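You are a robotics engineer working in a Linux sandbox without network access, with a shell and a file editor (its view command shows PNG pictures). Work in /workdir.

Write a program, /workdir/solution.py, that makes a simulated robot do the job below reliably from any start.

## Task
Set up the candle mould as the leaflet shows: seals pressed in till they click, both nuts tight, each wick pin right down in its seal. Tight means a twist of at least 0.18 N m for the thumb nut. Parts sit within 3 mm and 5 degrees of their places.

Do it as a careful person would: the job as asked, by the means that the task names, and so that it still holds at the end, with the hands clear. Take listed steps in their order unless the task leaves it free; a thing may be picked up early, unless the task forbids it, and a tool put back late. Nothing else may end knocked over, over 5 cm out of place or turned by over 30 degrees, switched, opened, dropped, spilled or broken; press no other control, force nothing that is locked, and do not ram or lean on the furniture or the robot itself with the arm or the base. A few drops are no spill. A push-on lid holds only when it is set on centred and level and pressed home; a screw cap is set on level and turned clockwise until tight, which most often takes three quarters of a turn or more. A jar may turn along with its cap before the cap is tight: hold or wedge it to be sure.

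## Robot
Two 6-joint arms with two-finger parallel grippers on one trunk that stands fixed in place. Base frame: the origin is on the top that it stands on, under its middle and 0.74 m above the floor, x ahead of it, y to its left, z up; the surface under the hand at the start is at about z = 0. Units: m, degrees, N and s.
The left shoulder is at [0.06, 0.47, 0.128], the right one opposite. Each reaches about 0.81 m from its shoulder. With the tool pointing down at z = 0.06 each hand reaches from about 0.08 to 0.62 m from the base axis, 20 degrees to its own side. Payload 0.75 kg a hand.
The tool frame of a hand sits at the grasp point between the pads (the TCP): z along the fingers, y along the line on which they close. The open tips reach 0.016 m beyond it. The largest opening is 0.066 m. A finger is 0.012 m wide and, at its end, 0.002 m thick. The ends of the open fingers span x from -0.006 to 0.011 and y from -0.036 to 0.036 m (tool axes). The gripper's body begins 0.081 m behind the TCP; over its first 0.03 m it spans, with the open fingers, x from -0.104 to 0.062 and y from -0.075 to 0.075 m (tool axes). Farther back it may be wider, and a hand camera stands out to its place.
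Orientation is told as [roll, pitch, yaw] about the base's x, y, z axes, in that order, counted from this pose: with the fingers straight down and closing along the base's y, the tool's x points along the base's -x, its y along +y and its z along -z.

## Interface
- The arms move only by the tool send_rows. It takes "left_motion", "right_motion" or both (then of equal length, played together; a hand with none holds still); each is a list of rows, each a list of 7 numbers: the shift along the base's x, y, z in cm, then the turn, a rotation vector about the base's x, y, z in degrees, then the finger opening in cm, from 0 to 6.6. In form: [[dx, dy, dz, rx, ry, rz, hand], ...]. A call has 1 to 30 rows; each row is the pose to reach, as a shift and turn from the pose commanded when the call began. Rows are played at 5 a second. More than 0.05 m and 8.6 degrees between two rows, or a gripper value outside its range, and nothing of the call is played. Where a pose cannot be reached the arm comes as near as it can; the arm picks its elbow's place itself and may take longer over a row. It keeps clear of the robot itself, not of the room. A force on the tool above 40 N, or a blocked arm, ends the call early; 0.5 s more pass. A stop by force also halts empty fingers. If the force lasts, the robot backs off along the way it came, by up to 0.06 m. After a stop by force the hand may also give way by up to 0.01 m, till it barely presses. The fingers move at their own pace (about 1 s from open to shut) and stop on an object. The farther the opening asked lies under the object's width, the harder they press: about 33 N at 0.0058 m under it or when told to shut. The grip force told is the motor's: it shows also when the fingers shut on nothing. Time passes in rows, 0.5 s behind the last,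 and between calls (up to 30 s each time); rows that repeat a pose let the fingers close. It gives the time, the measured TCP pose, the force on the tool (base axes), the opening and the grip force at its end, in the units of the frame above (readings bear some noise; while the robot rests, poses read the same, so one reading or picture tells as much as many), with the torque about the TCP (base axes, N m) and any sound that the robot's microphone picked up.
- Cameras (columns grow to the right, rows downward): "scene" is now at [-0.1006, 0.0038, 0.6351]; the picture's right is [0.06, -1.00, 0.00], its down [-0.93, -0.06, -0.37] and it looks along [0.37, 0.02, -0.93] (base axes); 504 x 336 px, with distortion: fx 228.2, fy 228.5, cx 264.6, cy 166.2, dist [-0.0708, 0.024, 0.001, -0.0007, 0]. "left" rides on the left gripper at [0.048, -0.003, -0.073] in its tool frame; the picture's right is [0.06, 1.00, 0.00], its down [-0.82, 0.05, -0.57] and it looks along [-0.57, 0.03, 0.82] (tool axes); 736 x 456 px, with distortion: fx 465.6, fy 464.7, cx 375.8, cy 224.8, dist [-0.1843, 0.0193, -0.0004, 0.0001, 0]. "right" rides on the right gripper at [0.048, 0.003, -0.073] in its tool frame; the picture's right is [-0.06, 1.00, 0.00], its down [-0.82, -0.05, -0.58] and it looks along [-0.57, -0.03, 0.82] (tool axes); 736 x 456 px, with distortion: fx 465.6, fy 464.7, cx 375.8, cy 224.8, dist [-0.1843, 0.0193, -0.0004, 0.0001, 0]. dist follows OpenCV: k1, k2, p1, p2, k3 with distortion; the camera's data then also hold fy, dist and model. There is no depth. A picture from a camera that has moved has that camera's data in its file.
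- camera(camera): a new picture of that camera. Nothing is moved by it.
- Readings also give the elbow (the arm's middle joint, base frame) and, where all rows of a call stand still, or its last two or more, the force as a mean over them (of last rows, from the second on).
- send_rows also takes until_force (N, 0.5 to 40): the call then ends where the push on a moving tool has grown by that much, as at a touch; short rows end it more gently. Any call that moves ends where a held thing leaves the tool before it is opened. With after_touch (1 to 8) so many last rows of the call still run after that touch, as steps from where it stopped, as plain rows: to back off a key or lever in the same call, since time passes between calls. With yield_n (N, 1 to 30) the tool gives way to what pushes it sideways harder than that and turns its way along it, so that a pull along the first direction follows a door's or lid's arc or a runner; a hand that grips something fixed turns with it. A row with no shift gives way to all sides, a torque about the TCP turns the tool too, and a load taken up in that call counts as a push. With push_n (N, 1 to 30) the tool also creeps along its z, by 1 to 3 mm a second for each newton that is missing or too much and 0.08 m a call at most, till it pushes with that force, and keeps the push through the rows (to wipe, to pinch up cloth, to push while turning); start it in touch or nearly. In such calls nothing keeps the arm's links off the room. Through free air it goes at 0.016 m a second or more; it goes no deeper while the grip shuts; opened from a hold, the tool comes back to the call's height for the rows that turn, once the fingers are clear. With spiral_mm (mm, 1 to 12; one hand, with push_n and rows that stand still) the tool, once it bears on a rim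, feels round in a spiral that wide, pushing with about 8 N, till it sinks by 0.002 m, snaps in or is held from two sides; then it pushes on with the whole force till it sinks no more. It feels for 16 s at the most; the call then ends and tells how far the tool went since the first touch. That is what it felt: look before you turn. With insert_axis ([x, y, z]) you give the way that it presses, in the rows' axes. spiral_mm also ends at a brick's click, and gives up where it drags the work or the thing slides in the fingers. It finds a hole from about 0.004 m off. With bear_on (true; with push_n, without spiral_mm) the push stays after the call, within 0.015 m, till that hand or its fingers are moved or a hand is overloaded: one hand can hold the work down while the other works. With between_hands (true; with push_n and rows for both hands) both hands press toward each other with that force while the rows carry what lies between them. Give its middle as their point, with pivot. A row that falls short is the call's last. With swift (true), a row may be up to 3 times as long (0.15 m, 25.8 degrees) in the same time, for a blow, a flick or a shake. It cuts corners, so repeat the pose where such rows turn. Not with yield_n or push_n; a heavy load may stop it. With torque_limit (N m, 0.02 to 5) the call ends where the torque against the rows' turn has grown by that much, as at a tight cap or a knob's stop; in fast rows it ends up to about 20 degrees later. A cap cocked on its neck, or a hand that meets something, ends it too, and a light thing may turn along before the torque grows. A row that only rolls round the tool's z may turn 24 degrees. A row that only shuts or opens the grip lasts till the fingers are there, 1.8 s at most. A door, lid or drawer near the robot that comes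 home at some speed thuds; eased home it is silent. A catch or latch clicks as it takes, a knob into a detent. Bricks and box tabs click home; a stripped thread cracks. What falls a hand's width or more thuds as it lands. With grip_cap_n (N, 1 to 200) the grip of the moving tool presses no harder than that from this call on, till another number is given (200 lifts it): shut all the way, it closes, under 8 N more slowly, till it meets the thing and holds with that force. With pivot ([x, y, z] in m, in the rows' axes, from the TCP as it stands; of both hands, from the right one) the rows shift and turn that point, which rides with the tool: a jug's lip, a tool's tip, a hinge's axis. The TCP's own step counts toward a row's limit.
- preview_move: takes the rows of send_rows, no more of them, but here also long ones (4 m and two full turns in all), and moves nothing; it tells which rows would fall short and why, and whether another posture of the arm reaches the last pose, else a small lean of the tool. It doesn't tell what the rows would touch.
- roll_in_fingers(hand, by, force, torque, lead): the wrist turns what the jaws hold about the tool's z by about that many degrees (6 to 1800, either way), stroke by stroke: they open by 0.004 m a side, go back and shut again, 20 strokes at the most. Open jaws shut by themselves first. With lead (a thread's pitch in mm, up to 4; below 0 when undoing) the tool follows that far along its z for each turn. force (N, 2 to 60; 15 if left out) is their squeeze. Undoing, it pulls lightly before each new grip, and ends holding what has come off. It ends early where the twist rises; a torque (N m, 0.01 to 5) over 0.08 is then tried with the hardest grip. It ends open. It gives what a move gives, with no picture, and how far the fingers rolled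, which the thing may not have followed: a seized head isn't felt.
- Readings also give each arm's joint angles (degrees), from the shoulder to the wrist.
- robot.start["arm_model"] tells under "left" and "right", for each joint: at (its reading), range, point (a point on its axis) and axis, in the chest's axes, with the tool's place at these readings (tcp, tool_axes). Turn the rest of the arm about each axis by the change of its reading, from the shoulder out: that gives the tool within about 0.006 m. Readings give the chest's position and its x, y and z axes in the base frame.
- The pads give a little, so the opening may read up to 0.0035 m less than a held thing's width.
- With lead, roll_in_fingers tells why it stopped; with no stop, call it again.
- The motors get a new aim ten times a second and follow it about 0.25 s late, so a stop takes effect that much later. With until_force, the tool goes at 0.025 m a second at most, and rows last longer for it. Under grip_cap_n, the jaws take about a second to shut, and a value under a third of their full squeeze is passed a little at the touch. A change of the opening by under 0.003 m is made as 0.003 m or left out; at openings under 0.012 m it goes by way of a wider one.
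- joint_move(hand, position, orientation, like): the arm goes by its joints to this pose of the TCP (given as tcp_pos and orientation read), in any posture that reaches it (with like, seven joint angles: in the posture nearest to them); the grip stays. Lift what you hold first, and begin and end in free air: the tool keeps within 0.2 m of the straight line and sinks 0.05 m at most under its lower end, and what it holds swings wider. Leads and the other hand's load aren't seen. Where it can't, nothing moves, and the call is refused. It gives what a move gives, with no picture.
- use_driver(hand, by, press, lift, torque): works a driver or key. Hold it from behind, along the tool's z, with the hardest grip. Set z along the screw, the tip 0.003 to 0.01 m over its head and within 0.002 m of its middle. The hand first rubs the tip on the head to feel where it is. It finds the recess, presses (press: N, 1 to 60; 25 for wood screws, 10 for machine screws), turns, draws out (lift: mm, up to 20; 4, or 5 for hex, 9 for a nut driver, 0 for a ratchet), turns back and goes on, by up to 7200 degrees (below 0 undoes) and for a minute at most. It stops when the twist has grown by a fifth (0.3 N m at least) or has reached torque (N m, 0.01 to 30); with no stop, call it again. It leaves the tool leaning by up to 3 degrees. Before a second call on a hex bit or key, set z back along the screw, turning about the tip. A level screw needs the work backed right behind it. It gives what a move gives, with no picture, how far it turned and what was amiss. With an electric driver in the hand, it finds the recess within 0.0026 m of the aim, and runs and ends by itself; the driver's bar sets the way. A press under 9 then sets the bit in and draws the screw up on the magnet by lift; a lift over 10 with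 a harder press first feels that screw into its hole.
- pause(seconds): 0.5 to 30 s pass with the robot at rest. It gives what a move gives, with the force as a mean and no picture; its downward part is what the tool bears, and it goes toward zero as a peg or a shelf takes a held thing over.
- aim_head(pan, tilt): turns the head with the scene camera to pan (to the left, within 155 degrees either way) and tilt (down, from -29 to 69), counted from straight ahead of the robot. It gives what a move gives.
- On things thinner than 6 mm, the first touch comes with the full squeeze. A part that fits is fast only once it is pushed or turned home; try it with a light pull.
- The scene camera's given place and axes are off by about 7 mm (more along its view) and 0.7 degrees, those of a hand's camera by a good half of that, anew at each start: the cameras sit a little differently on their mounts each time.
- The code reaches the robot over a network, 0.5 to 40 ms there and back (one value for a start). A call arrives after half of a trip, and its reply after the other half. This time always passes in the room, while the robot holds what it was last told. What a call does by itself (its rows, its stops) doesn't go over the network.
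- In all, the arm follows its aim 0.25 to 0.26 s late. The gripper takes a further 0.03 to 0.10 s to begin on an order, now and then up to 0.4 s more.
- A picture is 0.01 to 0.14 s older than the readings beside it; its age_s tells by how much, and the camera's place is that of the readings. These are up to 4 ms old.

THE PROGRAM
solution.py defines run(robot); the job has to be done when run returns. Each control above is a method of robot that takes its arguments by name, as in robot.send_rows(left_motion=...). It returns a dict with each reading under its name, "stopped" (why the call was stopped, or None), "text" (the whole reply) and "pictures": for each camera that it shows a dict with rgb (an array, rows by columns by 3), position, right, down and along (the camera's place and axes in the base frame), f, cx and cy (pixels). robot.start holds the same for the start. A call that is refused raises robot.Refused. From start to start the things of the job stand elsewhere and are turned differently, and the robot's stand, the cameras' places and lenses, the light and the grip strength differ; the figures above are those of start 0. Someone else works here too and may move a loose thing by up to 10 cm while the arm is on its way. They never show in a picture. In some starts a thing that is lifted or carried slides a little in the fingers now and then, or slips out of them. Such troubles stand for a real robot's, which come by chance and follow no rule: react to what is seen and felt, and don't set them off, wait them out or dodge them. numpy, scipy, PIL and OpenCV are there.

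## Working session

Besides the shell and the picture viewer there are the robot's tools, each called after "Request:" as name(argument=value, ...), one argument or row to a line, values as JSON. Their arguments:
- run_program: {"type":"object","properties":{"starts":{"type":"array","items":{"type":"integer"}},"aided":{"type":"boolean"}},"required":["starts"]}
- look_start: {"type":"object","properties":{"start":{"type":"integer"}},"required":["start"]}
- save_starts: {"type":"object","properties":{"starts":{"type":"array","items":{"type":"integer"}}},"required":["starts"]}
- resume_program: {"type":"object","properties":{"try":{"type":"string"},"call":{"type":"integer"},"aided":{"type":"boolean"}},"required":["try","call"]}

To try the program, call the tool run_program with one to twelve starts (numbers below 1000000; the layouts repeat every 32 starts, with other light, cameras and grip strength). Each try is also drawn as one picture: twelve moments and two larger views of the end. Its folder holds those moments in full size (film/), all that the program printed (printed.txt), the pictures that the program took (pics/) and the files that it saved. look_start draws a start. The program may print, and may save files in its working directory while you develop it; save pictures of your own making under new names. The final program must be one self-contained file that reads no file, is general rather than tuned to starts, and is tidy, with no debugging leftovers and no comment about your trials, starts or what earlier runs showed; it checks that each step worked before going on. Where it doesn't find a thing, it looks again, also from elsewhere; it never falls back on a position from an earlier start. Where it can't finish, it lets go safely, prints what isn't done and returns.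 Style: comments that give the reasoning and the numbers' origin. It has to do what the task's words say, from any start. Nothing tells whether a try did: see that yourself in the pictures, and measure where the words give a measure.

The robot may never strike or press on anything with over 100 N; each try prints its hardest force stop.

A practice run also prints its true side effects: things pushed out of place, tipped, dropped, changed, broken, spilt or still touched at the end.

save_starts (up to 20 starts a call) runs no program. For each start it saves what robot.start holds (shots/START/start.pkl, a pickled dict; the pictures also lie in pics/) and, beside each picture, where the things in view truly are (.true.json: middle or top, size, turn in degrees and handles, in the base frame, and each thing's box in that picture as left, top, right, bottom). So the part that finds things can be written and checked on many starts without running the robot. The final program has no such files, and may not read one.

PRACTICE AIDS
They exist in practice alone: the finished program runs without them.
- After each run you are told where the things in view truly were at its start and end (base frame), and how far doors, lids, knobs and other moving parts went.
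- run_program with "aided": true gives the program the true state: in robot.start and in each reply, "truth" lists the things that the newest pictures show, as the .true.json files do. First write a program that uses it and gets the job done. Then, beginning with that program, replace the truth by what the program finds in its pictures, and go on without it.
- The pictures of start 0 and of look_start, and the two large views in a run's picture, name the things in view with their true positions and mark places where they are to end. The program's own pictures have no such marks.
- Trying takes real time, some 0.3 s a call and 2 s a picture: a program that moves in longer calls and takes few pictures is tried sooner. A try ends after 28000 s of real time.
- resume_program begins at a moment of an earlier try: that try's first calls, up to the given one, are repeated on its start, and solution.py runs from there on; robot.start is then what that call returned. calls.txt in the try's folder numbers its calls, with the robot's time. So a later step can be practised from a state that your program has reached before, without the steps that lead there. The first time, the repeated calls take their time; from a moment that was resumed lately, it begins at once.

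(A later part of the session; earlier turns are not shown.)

```bash
cd /workdir && cat src/m4_plan.py src/m5_see.py
```

```text
# ---------------------------------------------------------------------------
# Choosing a grip
# ---------------------------------------------------------------------------

# Where the pads bear on a thing, in the tool frame: on the fingers' middle line, 8 mm from the tips.
PINCH = np.array([2.5, 0, 8]) * MM


class Grip:
    """A way to hold a part: the tool's pose in the part's frame and the width between the pads."""

    def __init__(self, at, azimuth, lean, width, cost, spare=16 * MM):
        R = leaning(azimuth * DEG, lean * DEG)
        self.pose = pose(R, np.array(at) * MM - R @ PINCH)
        self.lean, self.width, self.cost = lean, width, cost
        self.wide = min(OPEN, width + spare)
        self.loose = min(OPEN, width + 7 * MM)


def pokes_of(part):
    """The shut fingertips, 8 mm beyond the pinch, on the middle of a part's top."""
    return [Grip(part.height / MM * UP - 8 * leaning(0, lean * DEG)[:, 2], 0, lean, 0, (lean / 20) ** 2)
            for lean in range(-20, 21, 10)]


def grips_of(part, relay=False):
    """Grips with the part standing upright. relay adds those that only serve to shift it."""
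    if part.kind == "seal":
        return [Grip((0, 0, 24.5), 0, lean, 2 * part.r - 4.6 * MM, (lean / 50) ** 2)
                for lean in range(-50, 61, 10)]
    if part.kind == "tube":
        return [Grip((0, 0, 60), 0, lean, 2 * part.r, (lean / 50) ** 2) for lean in range(-50, 51, 10)]
    if part.kind == "nut":
        return [Grip((0, 0, 11.5), 0, lean, 28 * MM, (lean / 50) ** 2)
                for lean in (range(-30, 31, 10) if relay else [0])]
    if part.kind == "pin":
        return [Grip((0, 0, 122), 0, lean, 14 * MM, ((lean + 62) / 15) ** 2) for lean in (-70, -65, -60, -55)]
    width, z = (58 * MM, 13) if part.kind == "pan" else (18 * MM, 11.5)
    grips = [Grip((x, 0, z), azimuth, lean, width, (lean / 30) ** 2 + (x / 25) ** 2)
             for x in (range(-45, 46, 15) if relay else (-15, 0, 15))
             for azimuth in (0, 180) for lean in range(-40 if relay else -20, 41 if relay else 21, 10)]
    if relay and part.kind == "pan":
        # Across one of the two end compartments, which lets the tool lean the other way.
        grips += [Grip((x, 0, 20), azimuth, lean, 26.5 * MM, 4 + (lean / 30) ** 2, 12 * MM)
                  for x in (-97.7, 97.7) for azimuth in (90, -90) for lean in range(-30, 31, 10)]
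    return grips


class Station:
    """The arm at a part's place with a given grip: where it takes the part up or sets it down."""

    def __init__(self, arm, grip, part_pose, rise, cost):
        self.arm, self.grip, self.part_pose, self.rise, self.cost = arm, grip, part_pose, rise, cost
        self.tool, self.allowed = part_pose @ grip.pose, None

    def is_allowed(self):
        """The controller keeps the arm off the robot by rules of its own, so it is asked."""
        if self.allowed is None:
            self.allowed = self.arm.allows(self.arm.reach(self.tool))
        return self.allowed


def best_station(arm, grip, part, at, room, opening, rise):
    """The best way, if there is one, to bring this grip to a part at the pose `at`, coming
    straight down from `rise` above. A round part may be met from any side."""
    comfort = np.array([3, 5, 15, 50, 20, 12]) * DEG
    reachable = []
    for spin in range(0, 360, 6) if part.round else [0]:
        spun = at @ pose(about_z(spin * DEG))
        low = arm.reach(spun @ grip.pose)
        high = None if low is None else arm.reach(raised(spun @ grip.pose, rise))
        if high is not None and np.abs(high - low).max() < 1:
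            strain = np.maximum(1 - np.minimum(leeway(arm.hand, low), leeway(arm.hand, high)) / comfort, 0)
            reachable.append((2 * strain @ strain + 0.05 * low[5] ** 2, spun, low, high))
    best, body = None, Body(opening)
    for effort, spun, low, high in sorted(reachable, key=lambda way: way[0]):
        if best and best.cost < effort + 0.1:
            break
        tight = room.clearance(arm, low, body)
        # Being close from above is harmless, so the sideways gap is taken a little higher.
        side = room.clearance(arm, low + (high - low) * min(1, 12 * MM / rise), body) if tight > 1.5 * MM else 0
        cost = effort + max(2 - side / (10 * MM), 0) ** 2 * 2 + max(1 - tight / (3 * MM), 0)
        if side > 4 * MM and not (best and best.cost < cost):
            best = Station(arm, grip, spun, rise, cost)
    return best
# ---------------------------------------------------------------------------
# Pictures
# ---------------------------------------------------------------------------

def ramp(x, a, b):
    return np.clip((x - a) / (b - a), 0, 1)


def colour_cues(image):
    """Maps from 0 to 255 of how red, green, ... each pixel is. Hues are log ratios of the
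    channels, which shading leaves alone, and the wooden top sets the white balance."""
    red, green, blue = cv2.split(np.log(image + 5))
    warm, cool = red - green, blue - green
    wood = ((warm > 0.1) & (warm < 0.6) & (cool < -0.25) & (cool > -0.9) & (green > 4))[::4, ::4]
    if wood.mean() > 0.1:
        warm += 0.26 - np.median(warm[::4, ::4][wood])
        cool -= 0.39 + np.median(cool[::4, ::4][wood])
    cues = {"red": ramp(warm, 0.45, 0.75),
            "green": ramp(warm, 0.08, -0.06) * ramp(cool, 0.25, 0.12),
            "blue": ramp(cool, -0.05, 0.2) * ramp(warm, 0, -0.12),
            "yellow": ramp(cool, -0.58, -0.85) * ramp(warm, 0.75, 0.55),
            "white": ramp(cool, -0.32, -0.2) * ramp(warm, -0.05, 0.03) * ramp(green, 4, 4.4),
            "dark": ramp((red + green + blue) / 3, 5.6, 1.6)}
    return {name: np.uint8(cue * 255) for name, cue in cues.items()}


class View:
    """A picture with the camera's pose; `depth` tells where the robot itself is in the way."""

    def __init__(self, picture, at, slack=5 * MM):
        """slack is how far off its place the view may show a thing."""
        self.pose, self.slack, self.dist = at, slack, picture["dist"]
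        self.rgb = picture["rgb"]  # DEV
        self.focal = np.array([picture["f"], picture["fy"]])
        self.centre = np.array([picture["cx"], picture["cy"]])
        image = cv2.GaussianBlur(np.float32(picture["rgb"]), (0, 0), 0.8)
        self.size = np.array(image.shape[1::-1])
        self.depth = np.full(image.shape[:2], 255, np.uint8)       # centimetres
        self.cues = {**colour_cues(image), "any": image}

    def depths(self, P):
        return (P - self.pose[:3, 3]) @ self.pose[:3, 2]

    def sharpness(self, P):
        """How much the view counts at these points: fully from 1.2 pixels a millimetre on, and
        less where it grazes the table."""
        ray = self.pose[:3, 3] - P
        distance = np.linalg.norm(ray, axis=-1)
        return np.float32(np.minimum(self.focal[0] / 1200 / distance, 1) * ramp(ray[..., 2] / distance, 0.1, 0.8))

    def project(self, P):
        L = apply(inverse(self.pose), P)
        z = np.maximum(L[..., 2], 1e-4)
        x, y = L[..., 0] / z, L[..., 1] / z
        k1, k2, p1, p2, _ = self.dist
        r = np.minimum(x * x + y * y, 2)          # the lens model holds no farther out
        g = 1 + k1 * r + k2 * r * r
        return np.stack([x * g + 2 * p1 * x * y + p2 * (r + 2 * x * x),
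                         y * g + 2 * p2 * x * y + p1 * (r + 2 * y * y)], -1) * self.focal + self.centre

    @staticmethod
    def sample(image, uv, how=cv2.INTER_LINEAR):
        """uv has the shape (rows, columns, 2)."""
        return np.float32(cv2.remap(image, np.float32(uv), None, how, borderMode=cv2.BORDER_REPLICATE))

    def block(self, polygon, depth=0.0, grow=0):
        layer = np.full_like(self.depth, 255)
        corners, level = np.int32(np.clip(polygon, -9000, 9000)), int(depth * 100)
        cv2.fillPoly(layer, [corners], level)
        cv2.polylines(layer, [corners], True, level, 2 * grow + 1)
        np.minimum(self.depth, layer, out=self.depth)

    def block_balls(self, balls):
        depths = self.depths(balls[:, :3])
        for k in np.argsort(-depths):
            uv = self.project(balls[k, :3])
            if depths[k] > 0.05 and np.abs(uv - self.centre).max() < 600:
                radius = int(self.focal[0] * balls[k, 3] / depths[k]) + 1
                cv2.circle(self.depth, np.int32(uv).tolist(), radius, int(depths[k] * 100), -1)

    def shows(self, P, others=()):
        """Which points are in the picture and hidden neither by the robot nor by other parts."""
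        uv, z = self.project(P), self.depths(P)
        seen = (z > 0.03) & ((uv > 4) & (uv < self.size - 5)).all(1)
        column, row = np.int32(uv[seen]).T
        seen[seen] = self.depth[row, column] > 100 * z[seen]
        seen[seen] = ~hidden(P[seen], self.pose[:3, 3], others)
        return seen

    def contrast(self, cue, inner, outer):
        """From 0 to 1: how much stronger the cue is at the inner pixels than at the outer."""
        image = self.cues["dark" if cue == "shade" else cue]
        a, b = self.sample(image, inner), self.sample(image, outer)
        if cue == "any":
            return np.minimum(10 * np.abs(a - b).sum(-1) / ((a + b).sum(-1) + 30), 1)
        return np.clip((a - b) / {"dark": 25, "shade": 8}.get(cue, 150), 0, 1)


# ---------------------------------------------------------------------------
# The edges by which a part is known. An edge is a cue and an array of rows: a point, the
# edge's direction there, and a point on the side where the cue is strong.
# ---------------------------------------------------------------------------

def edge_rows(P, direction, inner):
    return np.hstack(np.broadcast_arrays(P, direction, inner))


def circle(r, z, x=0.0, outside=False):
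    P, out = Cylinder(r, z, z, x).loop()
    return edge_rows(P + z * UP, np.cross(UP, out), P + z * UP + out * (MM if outside else -MM))


def flanks(rod, eye):
    """The two straight sides of a cylinder's outline."""
    d = eye[:2] - (rod.x, 0)
    half = np.arccos(min(rod.r / norm(d), 1))
    z = np.linspace(rod.z0 + MM, rod.z1 - MM, min(int((rod.z1 - rod.z0) / (2.5 * MM)), 16))
    axis = np.outer(z, UP) + (rod.x, 0, 0)
    return np.vstack([edge_rows(axis + about_z(np.arctan2(d[1], d[0]) + a)[:, 0] * rod.r, UP, axis)
                      for a in (half, -half)])


def outline(solid, eye):
    """Where a solid's silhouette runs: between a face that is seen and one that is not."""
    P, out = solid.loop()
    facing = ((eye - P) * out).sum(1) > 0
    inner = P.mean(0) + UP * (solid.z0 + solid.z1) / 2
    rows = [edge_rows(P + z * UP, np.cross(UP, out), inner)[facing != seen]
            for z, seen in ((solid.z1, eye[2] > solid.z1), (solid.z0, eye[2] < solid.z0))]
    return np.vstack(rows + ([flanks(solid, eye)] if isinstance(solid, Cylinder) else []))


def crease(solid, z, eye):
    """The upper edge of the sides that are well in view; shading alone marks it."""
    P, out = solid.loop()
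    return edge_rows(P + z * UP, np.cross(UP, out), P.mean(0))[((eye - P) * out).sum(1) > 0.2 * norm(eye)][::2]


def bore(r, z0, z1, x, eye):
    """The outline of what is seen through a hole in a plate: each rim where the sight line
    passes inside the other."""
    rows = []
    for z, other in ((z0, z1), (z1, z0)):
        rim = circle(r, z, x, outside=True)
        through = rim[:, :2] + (eye[:2] - rim[:, :2]) * (other - z) / (eye[2] - z)
        rows.append(rim[np.linalg.norm(through - (x, 0), axis=1) < r])
    return np.vstack(rows)


def clear_of(rows, solids, eye, beyond=0.0, grow=0.5 * MM):
    """The rows whose sight lines, drawn on `beyond` the edge, meet none of the solids."""
    for solid in solids:
        rows = rows[~solid.hides(rows[:, :3] + beyond * (rows[:, :3] - eye), eye, grow)]
    return rows


def joint_outline(solids, eye):
    """The silhouette of several solids together."""
    return np.vstack([clear_of(outline(s, eye), [o for o in solids if o is not s], eye, 1, 0) for s in solids])


def edges_of(part, eye):
    """The edges that an eye, given in the part's frame, sees of it. The sizes are those of the
    edges as they show, bevels included, fitted to pictures from all sides."""
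    above = bool(eye[2] > part.height)
    if part.kind == "base":
        slab, posts = Box((-115, 115), (-40, 40), (2, 19), 8), part.solids[1:]
        sockets = np.vstack([circle(r + 1.8 * MM, 18.1 * MM, x) for r, x in zip(TUBE_R, SOCKET_X)])
        return [("green", clear_of(outline(slab, eye), posts, eye, 1, 1.5 * MM)),
                ("any", clear_of(crease(slab, 19.6 * MM, eye), posts, eye, 0, 1.5 * MM)),
                ("shade", clear_of(sockets, posts, eye, 0, 1.5 * MM)),
                ("any", np.vstack([flanks(Cylinder(3.9 * MM, 0.03, 0.149, post.x), eye) for post in posts]))]
    if part.kind == "seal":
        flange, plug = Cylinder(part.r + 0.8 * MM, 0, 15.5 * MM), Cylinder(part.r - 2.7 * MM, 15.5 * MM, 24.5 * MM)
        return [("red", joint_outline([flange, plug], eye))] + above * [("dark", circle(1.65 * MM, 18.15 * MM))]
    if part.kind == "tube":
        # Polished steel mirrors its surroundings: only the rim stands out, and the inside is
        # dark only while the lower end is shut.
        # From farther than 0.2 m the rim's outer edge blurs into the inner, and its glare
        # narrows the opening by a pixel.
        distance = norm(eye - part.height * UP)
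        glare = 5 * MM * distance ** 2
        rim = [("any" if part.held or part.placed else "dark", circle(part.r - 2 * MM - glare, part.height))]
        rim += (distance < 0.2) * [("any", circle(part.r, part.height))]
        return above * rim + part.held * [("any", outline(part.solids[0], eye)[::2])]
    if part.kind == "pan":
        walls = [Box((-111, 111), y, (0, 22)) for y in ((-29, -26), (26, 29))]
        walls += [Box(x, (-29, 29), (0, 22)) for x in ((-111, -84), (84, 111))]
        holes = np.vstack([bore(r - 2.33 * MM, 4 * MM, 7.8 * MM, x, eye) for r, x in zip(TUBE_R, SOCKET_X)])
        return [("blue", outline(Box((-111, 111), (-28.85, 28.85), (0, 21)), eye)),
                ("any", clear_of(holes, walls, eye)[::1 + 3 * part.placed])]
    if part.kind == "bridge":
        holes = [circle(1.9 * MM, 12.8 * MM, x) for x in SOCKET_X]
        holes += [circle(4.3 * MM, 14 * MM, x) for x in (-POST_X, POST_X) if not part.placed]
        return [("yellow", outline(part.solids[0], eye))] + above * [("dark", np.vstack(holes))]
    if part.kind == "nut":
        # The brass top may glint white, or stand against the yellow bridge.
        knurl = outline(Cylinder(13.3 * MM, 5.5 * MM, part.height), eye)
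        return [("yellow", knurl[::2]), ("any", knurl[1::2]), ("any", circle(13.2 * MM, part.height)[::2]),
                ("any" if part.held or part.placed else "dark", circle(4 * MM, part.height))]
    if part.kind == "pin":
        head = [Cylinder(6.75 * MM, 114 * MM, 130 * MM), Cylinder(5.1 * MM, 130 * MM, part.height)]
        shaft = flanks(Cylinder(1.5 * MM, 4 * MM, 110 * MM), eye)
        return [("dark", joint_outline(head, eye))] + part.held * [("any", clear_of(shaft, head, eye))]
    t = np.linspace(0, 1, 24)[:, None]
    corners = np.array([(-0.21, 0, 0.15), (-0.21, 0, 0), (0.21, 0, 0), (0.21, 0, 0.15)])
    return [("white", np.vstack([edge_rows(a + t * (b - a), b - a, (0, 0, 0.1)) for a, b in zip(corners, corners[1:])]))]


def carried(rows, M):
    return np.hstack([apply(M, rows[:, :3]), rows[:, 3:6] @ M[:3, :3].T, apply(M, rows[:, 6:])])


def edges_in(view, parts, others):
    """The edges of some parts that the view shows, in the base frame, and what share they are
    of those that it would show with nothing in the way."""
    found, total = [], 1e-9
    for part in parts:
        rest = [p for p in others if p is not part]
        for cue, rows in edges_of(part, apply(inverse(part.pose), view.pose[:3, 3])):
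            total += len(rows)
            rows = carried(rows, part.pose @ np.diag([1, part.squash, 1, 1]))
            rows = rows[view.shows(rows[:, :3], rest)]
            if len(rows):
                found.append((cue, rows))
    return found, sum(len(rows) for _, rows in found) / total


# ---------------------------------------------------------------------------
# Fitting edges to a picture
# ---------------------------------------------------------------------------

class Fit:
    """Moves edges as one body till they lie on the picture's. The motion is a twist in `frame`:
    first searched for over +-spread, then refined under a prior of +-sigma. Afterwards `motion`
    is that motion in the base frame, `support` the share of the edges that the picture bears
    out (`supports` edge by edge) and `information` the inverse covariance of the twist."""

    def __init__(self, view, edges, frame, sigma, spread, reaches=(4, 3, 2, 2)):
        self.view, self.frame, self.count = view, frame, sum(len(rows) for _, rows in edges)
        self.x, self.support, self.information = np.zeros(6), 0.0, np.zeros((6, 6))
        self.supports = []
        if self.count >= 8:
            self.rows = carried(np.vstack([rows for _, rows in edges]), inverse(frame))
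            ends = np.cumsum([0] + [len(rows) for _, rows in edges])
            self.groups = [(cue, slice(a, b)) for (cue, _), a, b in zip(edges, ends, ends[1:])]
            self.search(np.array(spread, float))
            for reach in reaches:
                self.refine(np.array(sigma), reach)
            uv, normal, _ = self.lay()
            borne = self.contrast(uv[:, None], normal[:, None], 1.8)[:, 0] * self.snug
            self.support, self.supports = borne.mean(), [borne[rows].mean() for _, rows in self.groups]
        self.motion = frame @ twist(self.x) @ inverse(frame)

    def lay(self):
        """The edge points' pixels, their outward normals, and pixel motion per unit of twist."""
        at = lambda P, x: self.view.project(apply(self.frame @ twist(x), P))
        P = self.rows[:, :3]
        uv = at(P, self.x)
        along = at(P + 1e-5 * self.rows[:, 3:6], self.x) - uv
        normal = along[:, ::-1] * (1, -1) / (np.linalg.norm(along, axis=1, keepdims=True) + 1e-15)
        inward = at(P + 0.01 * (self.rows[:, 6:] - P), self.x) - uv
        normal *= np.where((normal * inward).sum(1) > 0, -1, 1)[:, None]
        return uv, normal, np.stack([at(P, self.x + d) - uv for d in 1e-6 * np.eye(6)], -1) / 1e-6

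    def contrast(self, uv, normal, width):
        return np.vstack([self.view.contrast(cue, uv[rows] - width * normal[rows], uv[rows] + width * normal[rows])
                          for cue, rows in self.groups])

    def search(self, spread):
        """Tries a grid of twists, as fine as 1500 tries allow, then finer ones round the best."""
        while spread.any():
            uv, normal, J = self.lay()
            pixels = spread * np.sqrt((J ** 2).sum(1).mean(0))
            width = 1.5
            while np.prod(2 * np.ceil(pixels / width) + 1) > 1500:
                width *= 1.2
            steps = np.ceil(pixels / width).astype(int)
            grid = np.array(list(itertools.product(*[np.arange(-n, n + 1) / max(n, 1) for n in steps])))
            score = self.contrast(uv[:, None] + (J @ (grid * spread).T).transpose(0, 2, 1), normal[:, None], width).mean(0)
            self.x = self.x + spread * grid[np.argmax(score - 0.01 * (grid ** 2).sum(1))]
            spread = np.minimum(1.5 * spread / np.maximum(steps, 1), 0.7 * spread) * (width > 2)

    def refine(self, sigma, reach):
        """Each point looks `reach` pixels along its normal for the steepest change of colour
        that has the right cue; the twist is then solved for with outliers weighted down."""
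        uv, normal, J = self.lay()
        J = (J * normal[:, :, None]).sum(1)
        t = np.arange(-reach - 1, reach + 1.1, 0.5)
        line = uv[:, None] + t[:, None] * normal[:, None]
        profile = sum(self.view.sample(self.view.cues["any"], line + k * normal[:, None, ::-1] * (1, -1)) for k in (-1, 0, 1)) / 3
        slope = np.linalg.norm(profile[:, 2:] - profile[:, :-2], axis=2)
        before, peak, after = slope[:, :-2], slope[:, 1:-1], slope[:, 2:]
        cue = 0.1 + 0.9 * self.contrast(line[:, 2:-2], normal[:, None], 1.8)
        merit = ((peak >= before) & (peak > after)) * np.sqrt(peak) * cue * np.exp(-(t[2:-2] / reach) ** 2)
        best = np.arange(len(uv)), merit.argmax(1)
        a, b, c = before[best], peak[best], after[best]
        offset = t[2:-2][best[1]] + np.clip(0.25 * (a - c) / (a - 2 * b + c - 1e-6), -0.5, 0.5)
        trust = (merit[best] > 0) * np.minimum(b / 5, 1) * np.sqrt(cue[best])
        step = np.zeros(6)
        for _ in range(4):
            w = trust / (1 + ((offset - J @ step) / (0.3 * reach)) ** 2)      # per square pixel
            self.information = J.T @ (J * w[:, None])
            step = np.linalg.solve(self.information + np.diag(sigma ** -2.0),
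                                   J.T @ (w * offset) - self.x / sigma ** 2)
        self.x = self.x + step
        # Real edges lie within half a pixel and 0.2 mm of the model's.
        play = 0.5 + 0.2 * MM * self.view.focal[0] / norm(apply(self.frame, self.rows[:, :3].mean(0)) - self.view.pose[:3, 3])
        self.snug = (merit[best] > 0) * np.exp(-0.5 * ((offset - J @ step) / play) ** 2)
        self.found, self.normal, self.w, self.left = uv + offset[:, None] * normal, normal, w, offset - J @ step  # DEV
```

```bash
cd /workdir && cat src/m6_eyes.py src/m7_search.py
```

```text
# ---------------------------------------------------------------------------
# Cameras and calibration
# ---------------------------------------------------------------------------

# The hand cameras' usual places on the tool, averaged over many start readings.
MOUNT = {"left": twist(np.array([0.0481, -0.0028, -0.075, -0.4902, -0.4614, 1.4596])),
         "right": twist(np.array([0.0481, 0.0029, -0.075, -0.4691, -0.4979, 1.5744]))}
MOUNT_SIGMA = np.array([2.5 * MM, 2.5 * MM, 4.5 * MM] + [0.3 * DEG] * 3)
# Corners of the +y finger as its own camera sees them (tool frame, y from the pad): from the
# root along the inner edge, across the tip and back along the outer edge.
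FINGER_CORNERS = MM * np.array([(-21.3, 5.47, -39.88), (-1.34, -0.02, 15.67), (6.47, -0.03, 15.55),
                                (9.68, 5.08, 9.45), (19.15, 24.86, -37.28)])


def finger_corners(opening):
    return [(FINGER_CORNERS + (0, opening / 2, 0)) * (1, side, 1) for side in (1, -1)]


def finger_edges(opening):
    rows = []
    for c in finger_corners(opening):
        for a, b, t in ((c[1], c[0], np.linspace(0.06, 0.98, 24)), (c[1], c[2], np.linspace(0.15, 0.85, 8)),
                        (c[3], c[4], np.linspace(0.06, 0.98, 24))):
            rows.append(edge_rows(a + t[:, None] * (b - a), b - a, c.mean(0)))
    return np.vstack(rows)


def hide_fingers(view, tool, opening):
    for c, side in zip(finger_corners(opening), (1, -1)):
        uv = view.project(apply(tool, c))
        # Behind the outer edge the finger's carriage runs on to the picture's border.
        view.block(np.vstack([uv[:-1], uv[-1] + (0, -12), uv[-1] + (900 * side, -100), (uv[0, 0] + 900 * side, 2000),
                              uv[0] + 5 * (uv[0] - uv[1])]), grow=5)


def arm_balls(arm):
    """The arm and its gripper as overlapping balls; the first ten are its foot."""
    points, _, tool = skeleton(arm.shoulder, arm.q())
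    chain = [(points[0] * (1, 1, 0.1), 0.1), (points[0], 0.06), (points[2], 0.06), (points[4], 0.045),
             (apply(tool, (-0.015, 0, -0.1)), 0.095), (tool[:3, 3], 0.04)]
    return np.vstack([np.linspace(np.r_[a, r], np.r_[b, s], 10) for (a, r), (b, s) in zip(chain, chain[1:])])


POLE = np.linspace((-0.01, 0, 0.01, 0.04), (-0.09, 0, 0.55, 0.025), 25)


class Sighting:
    """The base as fitted in one picture of a hand camera."""

    def __init__(self, arm, q_read, in_camera, fit):
        self.arm, self.q_read, self.in_camera, self.support = arm, q_read, in_camera, fit.support
        # What the model of the arm leaves unexplained is about 0.3 mm and 0.06 degrees.
        jitter = np.diag([0.3 * MM] * 3 + [0.06 * DEG] * 3) ** 2
        self.information = np.linalg.inv(np.linalg.inv(fit.information + np.eye(6)) + jitter)
        self.misfit = 0.0


def carry_twist(M):
    """Turns a small twist in the frame M into one in the outer frame."""
    R = M[:3, :3]
    return np.block([[R, np.cross(M[:3, 3], R.T).T], [0 * R, R]])


def calibrate(arms, sightings, base):
    """The hands lie off their readings as if each joint had a fixed offset and each shoulder
    sat a little askew. Finds these errors and the cameras' mounts so that all sightings show
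    the base in one place, level on the top, and returns that place. The spreads of the errors
    are those seen over many calibrations."""
    offset_prior = np.diag((np.array([1, 0.5, 0.5, 2.5, 1.5, 2.5]) * DEG) ** -2)
    shoulder_prior = np.diag(np.array([5 * MM, 4 * MM, 3 * MM, 0.35 * DEG, 0.3 * DEG, 1e-5]) ** -2)
    base_prior = np.diag(np.array([0.1, 0.1, 0.2 * MM, 0.02 * DEG, 0.02 * DEG, 1]) ** -2)
    for _ in range(8):
        priors = [(base_prior, untwist(inverse(upright(*base[:2, 3], yaw_of(base))) @ base))]
        for arm in arms:
            priors += [(offset_prior, arm.offset), (shoulder_prior, untwist(inverse(arm.nominal) @ arm.shoulder)),
                       (arm.mount_information, untwist(inverse(arm.mount_by_fingers) @ arm.mount))]
        H, g = block_diag(*[W for W, _ in priors]), np.concatenate([W @ x for W, x in priors])
        for s in sightings:
            arm, q = s.arm, s.q_read + s.arm.offset
            camera = inverse(base) @ arm.tool(q) @ arm.mount
            miss = untwist(camera @ s.in_camera)
            J, first = np.zeros((6, len(g))), 6 + 18 * arms.index(arm)
            J[:, :6] = -np.eye(6)
            J[:, first:first + 18] = np.hstack([jacobian(inverse(base) @ arm.shoulder, q, np.zeros(3)),
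                                                carry_twist(inverse(base) @ arm.shoulder), carry_twist(camera)])
            s.misfit = np.sqrt(miss @ s.information @ miss / 6)
            weighted = J.T @ s.information / (1 + (s.misfit / 2) ** 2)
            H, g = H + weighted @ J, g + weighted @ miss
        step = -np.linalg.solve(H, g).reshape(-1, 6)
        base = base @ twist(step[0])
        for arm, (joints, shoulder, mount) in zip(arms, step[1:].reshape(-1, 3, 6)):
            arm.offset = arm.offset + joints
            arm.shoulder, arm.mount = arm.shoulder @ twist(shoulder), arm.mount @ twist(mount)
    return base


def fit_mount(arm, pictures):
    """Places a hand camera by the open fingers in its pictures."""
    tries = []
    for picture, opening in pictures:
        view = View(picture, MOUNT[arm.hand])
        rows = finger_edges(opening)
        tries.append(Fit(view, [("dark", rows[view.shows(rows[:, :3])])], view.pose, MOUNT_SIGMA,
                         (8 * MM, 8 * MM, 14 * MM, 0, 0, 0)))
    best = max(tries, key=lambda fit: fit.support)
    good = best.support > 0.5
    # The fingers moving one way in the camera's frame is the camera moving the other.
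    arm.mount = arm.mount_by_fingers = MOUNT[arm.hand] @ inverse(twist(best.x * good))
    arm.mount_information = best.information * good + np.diag(MOUNT_SIGMA ** -2)
    return best
# ---------------------------------------------------------------------------
# Finding things on the table
# ---------------------------------------------------------------------------

CELL = 2.5 * MM
TABLE = np.stack(np.meshgrid(np.arange(-0.12, 0.72, CELL), np.arange(-0.66, 0.66, CELL), [0.0],
                             indexing="ij"), -1)[:, :, 0]
# The cue that a thing fills its footprint with, and the height at which it does.
MARK = {"base": ("green", 14 * MM), "leaflet": ("white", 0), "seal": ("red", 15 * MM),
        "tube": ("dark", 75 * MM), "pan": ("blue", 12 * MM), "bridge": ("yellow", 10 * MM),
        "nut": ("yellow", 12 * MM), "pin": ("dark", 127 * MM)}
# How things stand, where it isn't flat on the table: the pins in their block, the leaflet leaning.
STANCE = {"pin": pose(p=(0, 0, 5 * MM)), "leaflet": pose(about_x(-30 * DEG))}


def plan_view(views, cue, height, screens):
    """A cue from 0 to 1 on a level plane, averaged over the views; and how well each cell is seen."""
    total, weight = np.zeros((2, *TABLE.shape[:2]), np.float32)
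    for view in views:
        P = TABLE + height * UP
        seen = np.float32(view.shows(P.reshape(-1, 3), screens).reshape(P.shape[:2]))
        value = view.sample(view.cues[cue], view.project(P)) / 255
        if cue == "dark":
            # Exposure differs from picture to picture, so darkness counts against the surroundings.
            around = cv2.blur(value * seen, (31, 31)) / (cv2.blur(seen, (31, 31)) + 1e-3)
            value = np.clip((value - around) / 0.12, 0, 1)
        seen *= view.sharpness(P)
        total, weight = total + seen * value, weight + seen
    return total / (weight + 1e-6), weight


def candidates(part, stance, marks, seen, area, count):
    """The poses at which the part's footprint is best filled and its surroundings empty."""
    solid = part.solids[-1 if part.kind == "pin" else 0]
    shape, yaws = apply(stance, solid.corners()), np.arange(-180, 0, 4) * DEG
    if part.kind == "leaflet":
        # Only its lower margin lies on the table, and it faces the robot.
        shape, yaws = Box((-210, 210), (0, 20), (0, 0)).corners(), np.arange(-125, -54, 3) * DEG
    half = int(np.linalg.norm(shape[:, :2], axis=1).max() / CELL) + 5
    marks = np.where(seen > 0, marks, 0.2).astype(np.float32)
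    best, best_yaw = np.full(marks.shape, -1.0), np.zeros(marks.shape)
    for yaw in [0] if part.round and tilt_of(stance) < 0.1 else yaws:
        inside = np.zeros((2 * half + 1,) * 2, np.float32)
        cells = (shape @ about_z(yaw).T)[:, 1::-1] / CELL + half
        cv2.fillConvexPoly(inside, cv2.convexHull(np.int32(cells * 16)), 1, shift=4)
        band = cv2.dilate(inside, cv2.getStructuringElement(cv2.MORPH_ELLIPSE, (7, 7))) - inside
        match = cv2.filter2D(marks, -1, inside / inside.sum() - band / band.sum())
        best, best_yaw = np.maximum(best, match), np.where(match > best, yaw, best_yaw)
    found, best = [], best * area
    for _ in range(count):
        i, j = np.unravel_index(best.argmax(), best.shape)
        if best[i, j] > 0.15:
            found.append(upright(*TABLE[i, j, :2], best_yaw[i, j]))
        cv2.circle(best, (int(j), int(i)), min(half, 14), -1, -1)
    return found


def appraise(part, at, views, others):
    """Slides the part over the table, from `at` to where the four best views show it. Returns how
    well they bear it out (0 to 1), how much they count together, and the pose."""
    trial = copy.copy(part)
    trial.pose, others = at, [p for p in others if p is not part]
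    looks = []
    for view in views:
        if view.shows(apply(at, part.corners)).any():
            edges, share = edges_in(view, [trial], others)
            looks += [(share ** 2 * float(view.sharpness(trial.middle())), view, edges)] * (share > 0.3)
    if not looks:
        return 0.0, 0.0, at
    looks = sorted(looks, key=lambda look: -look[0])[:4]
    frame = upright(*trial.middle()[:2], yaw_of(at))
    turning = 0.0 if part.round and tilt_of(at) < 0.1 else 3 * DEG
    fits = []
    for _, view, edges in looks:
        spread = np.array([view.slack, view.slack, 0, 0, 0, turning])
        fits.append(Fit(view, edges, frame, spread + 1e-5, spread))
    weight, support = np.array([look[0] for look in looks]), np.array([fit.support for fit in fits])
    x = np.average([fit.x for fit in fits], axis=0, weights=weight * support ** 4 + 1e-9)
    return weight @ support / (weight.sum() + 0.01), weight.sum(), frame @ twist(x) @ inverse(frame) @ at


def overlap(a, b):
    """Whether two parts would stand in each other."""
    def pierces(p, q):
        P = apply(inverse(q.pose) @ p.pose, p.balls[:, :3])
        return any(solid.contains(P, -1.5 * MM).any() for solid in q.solids)
    return norm(a.middle() - b.middle()) < 10 * MM or pierces(a, b) or pierces(b, a)


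def search(wanted, views, known, area, proof):
    """Gives the wanted parts, all of one kind, the poses within `area` that the views bear out
    best. A find needs views that count `proof` together. Parts that aren't found keep the
    pose None; likely places that want a closer look are returned."""
    kind = wanted[0].kind
    stance, screens = STANCE.get(kind, np.eye(4)), [p for p in known if p.kind == "leaflet"]
    marks, seen = plan_view(views, *MARK[kind], screens)
    offers, hints, known = [], [], list(known)
    for part in {part.size: part for part in wanted}.values():
        for spot in candidates(part, stance, marks, seen, area, {"tube": 10, "pin": 14, "nut": 8}.get(kind, 4)):
            # Pan and bridge look alike from either end but for their holes. The base is laid
            # out, and the leaflet faces the robot, with x to the robot's right.
            for flip in (0, np.pi) if kind in ("pan", "bridge") else (0,):
                at = spot @ pose(about_z(flip)) @ stance
                if not any(norm(other.middle()[:2] - at[:2, 3]) < 12 * MM for other in known):
                    offers.append((*appraise(part, at, views, known), part.size))
    for support, weight, at, size in sorted(offers, key=lambda offer: -offer[0]):
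        part = next((p for p in wanted if p.size == size and p.pose is None), None)
        trial = copy.copy(wanted[0] if part is None else part)
        trial.pose = at
        free = not any(overlap(trial, other) for other in known)
        NOTE("offer", kind, size, support, weight, at, free)  # DEV
        if part is not None and free and support > (0.4 + 0.25 * proof if weight > proof else 0.3):
            if weight > proof:
                part.pose = at
                known.append(part)
            else:
                hints.append(trial.middle())
    return hints
```

```bash
cd /workdir && cat src/m8_bench.py
```

```text
# ---------------------------------------------------------------------------
# Knowing the table
# ---------------------------------------------------------------------------

# A true fit has a support of 0.6 to 0.9, a chance one about 0.3.
BORNE_OUT = 0.45
# The kinds in the order in which they are searched for: the plainest first.
KINDS = ("pan", "bridge", "seal", "pin", "tube", "nut")


def sizes(*values):
    """Three lengths in millimetres and three angles in degrees, as a twist."""
    return np.array(values) * ([MM] * 3 + [DEG] * 3)


def fit_parts(view, parts, others, frame, sigma, spread, reaches=(6, 4, 3, 2)):
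    """Fits parts as one body, leaving their poses as they are."""
    return Fit(view, edges_in(view, parts, others)[0], frame, sigma + 1e-6, spread, reaches)


class Bench:
    """The robot, and what it knows of the things on the table."""

    def __init__(self, robot):
        self.link = Link(robot)
        self.arms = [Arm(self.link, hand) for hand in SHOULDER]
        self.base, self.leaflet, self.block = Part("base"), Part("leaflet"), Part("block")
        self.kit = [Part(kind, size) for kind in ("seal", "tube") for size in range(3)]
        self.kit += [Part(kind) for kind in ("pan", "bridge", "nut", "nut", "pin", "pin", "pin")]
        self.head_mount, self.neighbours, self.area = np.eye(4), [], None

    def standing(self, *but):
        return [p for p in [self.base, self.leaflet, self.block] + self.kit
                if p.pose is not None and not p.held and p not in but]

    def mould(self, *but):
        return [p for p in self.standing(*but) if p is self.base or p.placed]

    def room(self, *but, beside=None):
        """A part that has not been found may stand anywhere."""
        floor = max([p.height + 5 * MM for p in self.kit if p.pose is None], default=0)
        other = [arm_balls(arm) for arm in self.arms if beside and arm is not beside]
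        return Room(self.standing(*but), self.neighbours + other, floor)

    # ----- getting about

    def drive(self, arm, goal):
        """Straight up out of a tight place, across, and straight down to the joint angles."""
        room, body = self.room(beside=arm), arm.body()
        out, down = room.way_up(arm, arm.q(), body), room.way_up(arm, goal, body)[::-1]
        corners = room.route(arm, out[-1], down[0], body)
        if corners is None:
            raise Trouble(f"the {arm.hand} arm has no clear way")
        arm.move(out[1:] + arm.spaced(corners) + down[1:])

    def park(self, arm):
        """Straight ahead of its shoulder the arm is clear of the other and of the head's view."""
        q = arm.reach(pose(FINGERS_DOWN, (0.3, SHOULDER[arm.hand][1], 0.32)))
        if np.abs(arm.q() - q).max() > 10 * DEG:
            self.drive(arm, q)

    def go(self, arm, goal):
        for other in self.arms:
            if other is not arm:
                self.park(other)
        self.drive(arm, goal)

    # ----- looking

    def picture(self, camera):
        return self.link.call("camera", camera=camera)["pictures"][camera]

    def look(self, arm):
        view = View(self.picture(arm.hand), arm.tool() @ arm.mount)
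        view.block_balls(np.vstack([POLE] + [arm_balls(a)[:10 if a is arm else None] for a in self.arms]))
        hide_fingers(view, arm.tool(), arm.read("opening"))
        view.arm, view.q_read = arm, arm.q_read()
        NOTE("view", arm.hand, view.pose, arm.tool())  # DEV
        return view

    def overview(self):
        picture = self.picture("scene")
        axes = Rotation.from_matrix(np.array([picture[name] for name in ("right", "down", "along")]).T)
        view = View(picture, pose(axes.as_matrix(), picture["position"]) @ self.head_mount, 7 * MM)
        view.block_balls(np.vstack([POLE] + [arm_balls(arm) for arm in self.arms]))
        NOTE("view", "scene", view.pose, None)  # DEV
        return view

    def vantages(self, arm, target, distance, leans):
        """(joint angles, lean, camera place) from which the arm's camera sees the target a little
        above the middle of its picture, clear of the fingers."""
        room, found = self.room(), []
        ease = np.array([4, 5, 15, 30, 10, 8]) * DEG
        for azimuth, lean in itertools.product(range(0, 360, 20), leans):
            R = leaning(azimuth * DEG, lean * DEG)
            tool = pose(R, target - apply(pose(R) @ arm.mount, distance * np.array([0, -0.15, 1])))
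            q, eye = arm.reach(tool), apply(tool, arm.mount[:3, 3])
            if (q is not None and (leeway(arm.hand, q) > ease).all() and room.clearance(arm, q, Body(OPEN)) > 0.025
                    and not hidden(target[None], eye, [self.leaflet]).any()):
                found.append((q, lean, eye))
        return found

    def look_at(self, target, distance, leans, dislike=lambda lean, eye: 0):
        """Takes an empty hand to the vantage that is least disliked and least far to go."""
        options = [(dislike(lean, eye) + 0.3 * norm(q - arm.q()), arm, q)
                   for arm in self.arms if not arm.load for q, lean, eye in self.vantages(arm, target, distance, leans)]
        if not options:
            return None
        _, arm, q = min(options, key=lambda option: option[0])
        arm.opening = OPEN
        self.go(arm, q)
        return self.look(arm)

    # ----- the first survey

    def find_from_head(self, part):
        """For the big things. The head is turned only if they don't show."""
        for arm in self.arms:
            self.park(arm)
        for pan, tilt in ((0, 58), (15, 50), (-15, 50), (0, 66)):
            self.link.call("aim_head", pan=pan, tilt=tilt)
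            view, trial = self.overview(), Part(part.kind)
            view.slack = 12 * MM
            search([trial], [view], [], np.abs(TABLE[..., 1]) < 0.4, 0)
            if trial.pose is not None:
                return trial.pose
        raise Trouble(f"the {part.name} is not to be seen")

    def calibration_poses(self, arm):
        """Vantages on the base, each chosen to tell most about the errors that those before it
        leave open (the joints' offsets and the base's place)."""
        target = apply(self.base.pose, (0, 0, 0.03))
        options = [q for distance in (0.24, 0.3) for q, _, _ in self.vantages(arm, target, distance, range(-60, 21, 15))]
        noise = sizes(0.5, 0.5, 0.5, 0.15, 0.15, 0.15)[:, None]
        rows = [np.c_[jacobian(arm.shoulder, q, target), np.eye(6)[:, [0, 1, 5]]] / noise for q in options]
        known = np.diag(np.array([2 * DEG] * 6 + [0.01, 0.01, 2 * DEG]) ** -2)
        while options:
            k = int(np.argmax([np.linalg.slogdet(known + J.T @ J)[1] for J in rows]))
            known = known + rows[k].T @ rows.pop(k)
            yield options.pop(k)

    def calibrate_on(self, views):
        """Fits the base in each view, first from afar (the hands may be 4 cm and 12 degrees off
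        their readings), then closely. Returns the sightings that agree."""
        passes = ([(sizes(40, 40, 0, 0, 0, 12), (16, 12, 9)), (np.zeros(6), (12, 8, 6, 4))],
                  [(sizes(8, 8, 0, 0, 0, 2), (9, 6, 4, 3))], [(np.zeros(6), (4, 3, 2, 2))])
        for stages in passes:
            sightings = []
            for view in views:
                seen = copy.copy(self.base)
                for spread, reaches in stages:
                    fit = fit_parts(view, [seen], [], seen.pose, sizes(20, 20, 20, 3, 3, 3), spread, reaches)
                    seen.pose = fit.motion @ seen.pose
                if fit.count > 60:
                    sightings.append(Sighting(view.arm, view.q_read, inverse(view.pose) @ seen.pose, fit))
            self.base.pose = calibrate(self.arms, sightings, self.base.pose)
            for view in views:
                view.pose = view.arm.tool(view.q_read + view.arm.offset) @ view.arm.mount
        NOTE("calibration", [(s.arm.hand, s.misfit, s.support) for s in sightings], [(a.offset, a.shoulder, a.mount) for a in self.arms], self.base.pose)  # DEV
        return [s for s in sightings if s.misfit < 2.5 and s.support > BORNE_OUT]

    def calibrate_arms(self):
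        """Five good views an arm put the hands within about 0.5 mm and 0.15 degrees."""
        views, agreeing, poses = [], [], {arm: self.calibration_poses(arm) for arm in self.arms}
        for _ in range(4):
            lacking = {arm: 5 - sum(s.arm is arm for s in agreeing) for arm in self.arms}
            if max(lacking.values()) <= 0:
                return views
            for arm in self.arms:
                for q in itertools.islice(poses[arm], max(lacking[arm], 0)):
                    self.go(arm, q)
                    views.append(self.look(arm))
            agreeing = self.calibrate_on(views)
        if min(sum(s.arm is arm for s in agreeing) for arm in self.arms) < 4:
            raise Trouble("the views of the base do not agree")
        return views

    def survey(self):
        start = self.link.latest
        for arm in self.arms:
            arm.take_charge()
        for arm in self.arms:
            self.park(arm)
            fit_mount(arm, [(start["pictures"][arm.hand], start[f"{arm.hand}_opening"]),
                            (self.picture(arm.hand), arm.read("opening"))])
        self.leaflet.pose = self.find_from_head(self.leaflet)
        self.base.pose = self.find_from_head(self.base)
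        # The kit is laid out within half a metre of the base. Beyond that, on the right, stands
        # other work, which is kept clear of as a block 11 cm high.
        x, y = self.base.pose[:2, 3]
        self.area = (np.abs(TABLE[..., 0] - x) < 0.36) & (np.abs(TABLE[..., 1] - y) < 0.53)
        self.neighbours = [Box((-200, 300), (-800, -515), (0, 110)).balls(0.02) + (x, y, 0, 0)]
        views = self.calibrate_arms()

        # The base, now well known, shows how the head's camera sits on its mount.
        for arm in self.arms:
            self.park(arm)
        view = self.overview()
        fit = fit_parts(view, [self.base], [], view.pose, sizes(7, 7, 12, 0.7, 0.7, 0.7), sizes(25, 25, 0, 0, 0, 0))
        if fit.support > BORNE_OUT:
            self.head_mount = inverse(twist(fit.x))
            view.pose = view.pose @ self.head_mount
            self.leaflet.pose = appraise(self.leaflet, self.leaflet.pose, [view], [])[2]
        self.find(self.kit, views + [view], self.area)

        # The pins' block is the colour of the table; it lies under them.
        pins = np.array([p.pose[:2, 3] for p in self.kit if p.kind == "pin"])
        along = np.linalg.svd(pins - pins.mean(0))[2][0]
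        self.block.pose = upright(*pins.mean(0), np.arctan2(along[1], along[0]))

    # ----- finding things

    def blind_spot(self, views, area, visited):
        """The middle of the largest part of the area that no view shows well."""
        behind = apply(inverse(self.leaflet.pose), TABLE)
        area = area & ((behind[..., 1] < -0.02) | (np.abs(behind[..., 0]) > 0.22))
        for foot in (*SHOULDER.values(), (-0.12, 0)):
            area = area & (np.linalg.norm(TABLE[..., :2] - foot[:2], axis=2) > 0.13)
        lack = cv2.blur(area * np.exp(-2 * plan_view(views, "red", 0.04, [self.leaflet])[1]), (61, 61)) * area
        for spot in visited:
            lack *= np.linalg.norm(TABLE - spot * (1, 1, 0), axis=2) > 0.1
        return TABLE[np.unravel_index(lack.argmax(), lack.shape)] + 0.04 * UP

    def find(self, parts, views, area):
        """Searches the views, and looks at likely and ill-seen places till the parts are found."""
        visited = []
        while True:
            hints = []
            for kind in KINDS:
                wanted = [p for p in parts if p.kind == kind and p.pose is None]
                if wanted:
                    hints += search(wanted, views, self.standing(), area, 0.5)
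            missing = [p.name for p in parts if p.pose is None]
            NOTE("find", missing, hints, [(p.name, p.pose) for p in self.standing()])  # DEV
            if not missing:
                return
            if len(visited) == 14:
                raise Trouble(f"not found: {', '.join(missing)}")
            hints = [h for h in hints if all(norm(h - spot) > 0.04 for spot in visited)]
            visited.append(hints[0] if hints else self.blind_spot(views, area, visited))
            # At a lean of -35 degrees the camera looks straight down.
            view = self.look_at(visited[-1], 0.36, range(-55, 6, 10), lambda lean, eye: abs(lean + 30) / 15)
            views = views + [view] * (view is not None)

    def find_again(self, part):
        """Only new pictures count for a thing that has been moved or dropped."""
        last, part.pose = (self.base if part.pose is None else part).middle(), None
        for arm in self.arms:
            self.park(arm)
        views = [self.overview(), self.look_at(last * (1, 1, 0), 0.36, range(-55, 6, 10), lambda lean, eye: abs(lean + 30) / 15)]
        near = np.linalg.norm(TABLE[..., :2] - last[:2], axis=2) < 0.15
        self.find([part], [view for view in views if view], self.area | near)

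    def shift_mould(self, motion):
        for part in self.mould():
            part.pose = motion @ part.pose

    def view_mould(self, but=None, apart_from=None):
        """Looks at the mould broadside from 0.26 m and brings its place up to date. Returns the view
        and how it shows the mould displaced, or None if it doesn't show it there."""
        def dislike(lean, eye):
            side = apply(inverse(self.base.pose), eye)
            again = 0 if apart_from is None else 3 * (norm(eye - apart_from.pose[:3, 3]) < 0.1)
            return abs(lean - 5) / 20 + 2 * abs(side[0]) / norm(side[:2]) + again

        height = max(p.pose[2, 3] + p.height * (p is not self.base) for p in self.mould())
        view = self.look_at(apply(self.base.pose, (0, 0, height / 2)), 0.26 + height / 3, range(-25, 26, 10), dislike)
        if view is None:
            raise Trouble("no hand can look at the mould")
        fit = fit_parts(view, self.mould(but), self.standing(), self.base.pose, sizes(5, 5, 1, 0.1, 0.1, 3),
                        sizes(10, 10, 0, 0, 0, 4))
        NOTE("mould", fit.x, fit.support, fit.count)  # DEV
        if fit.support < BORNE_OUT:
            return view, None
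        # A shift under a millimetre is more likely the arm's error than the mould's.
        share = 1 if norm(fit.x[:2]) + 0.1 * abs(fit.x[5]) > 1.2 * MM else 0.3
        moved = self.base.pose @ twist(share * fit.x * (1, 1, 0, 0, 0, 1)) @ inverse(self.base.pose)
        self.shift_mould(moved)
        return view, fit.motion @ inverse(moved)

    def find_mould(self):
        found = self.find_from_head(self.base)
        self.shift_mould(found @ inverse(self.base.pose))
        if self.view_mould()[1] is None:
            raise Trouble("the mould is not where the head's camera showed it")
```

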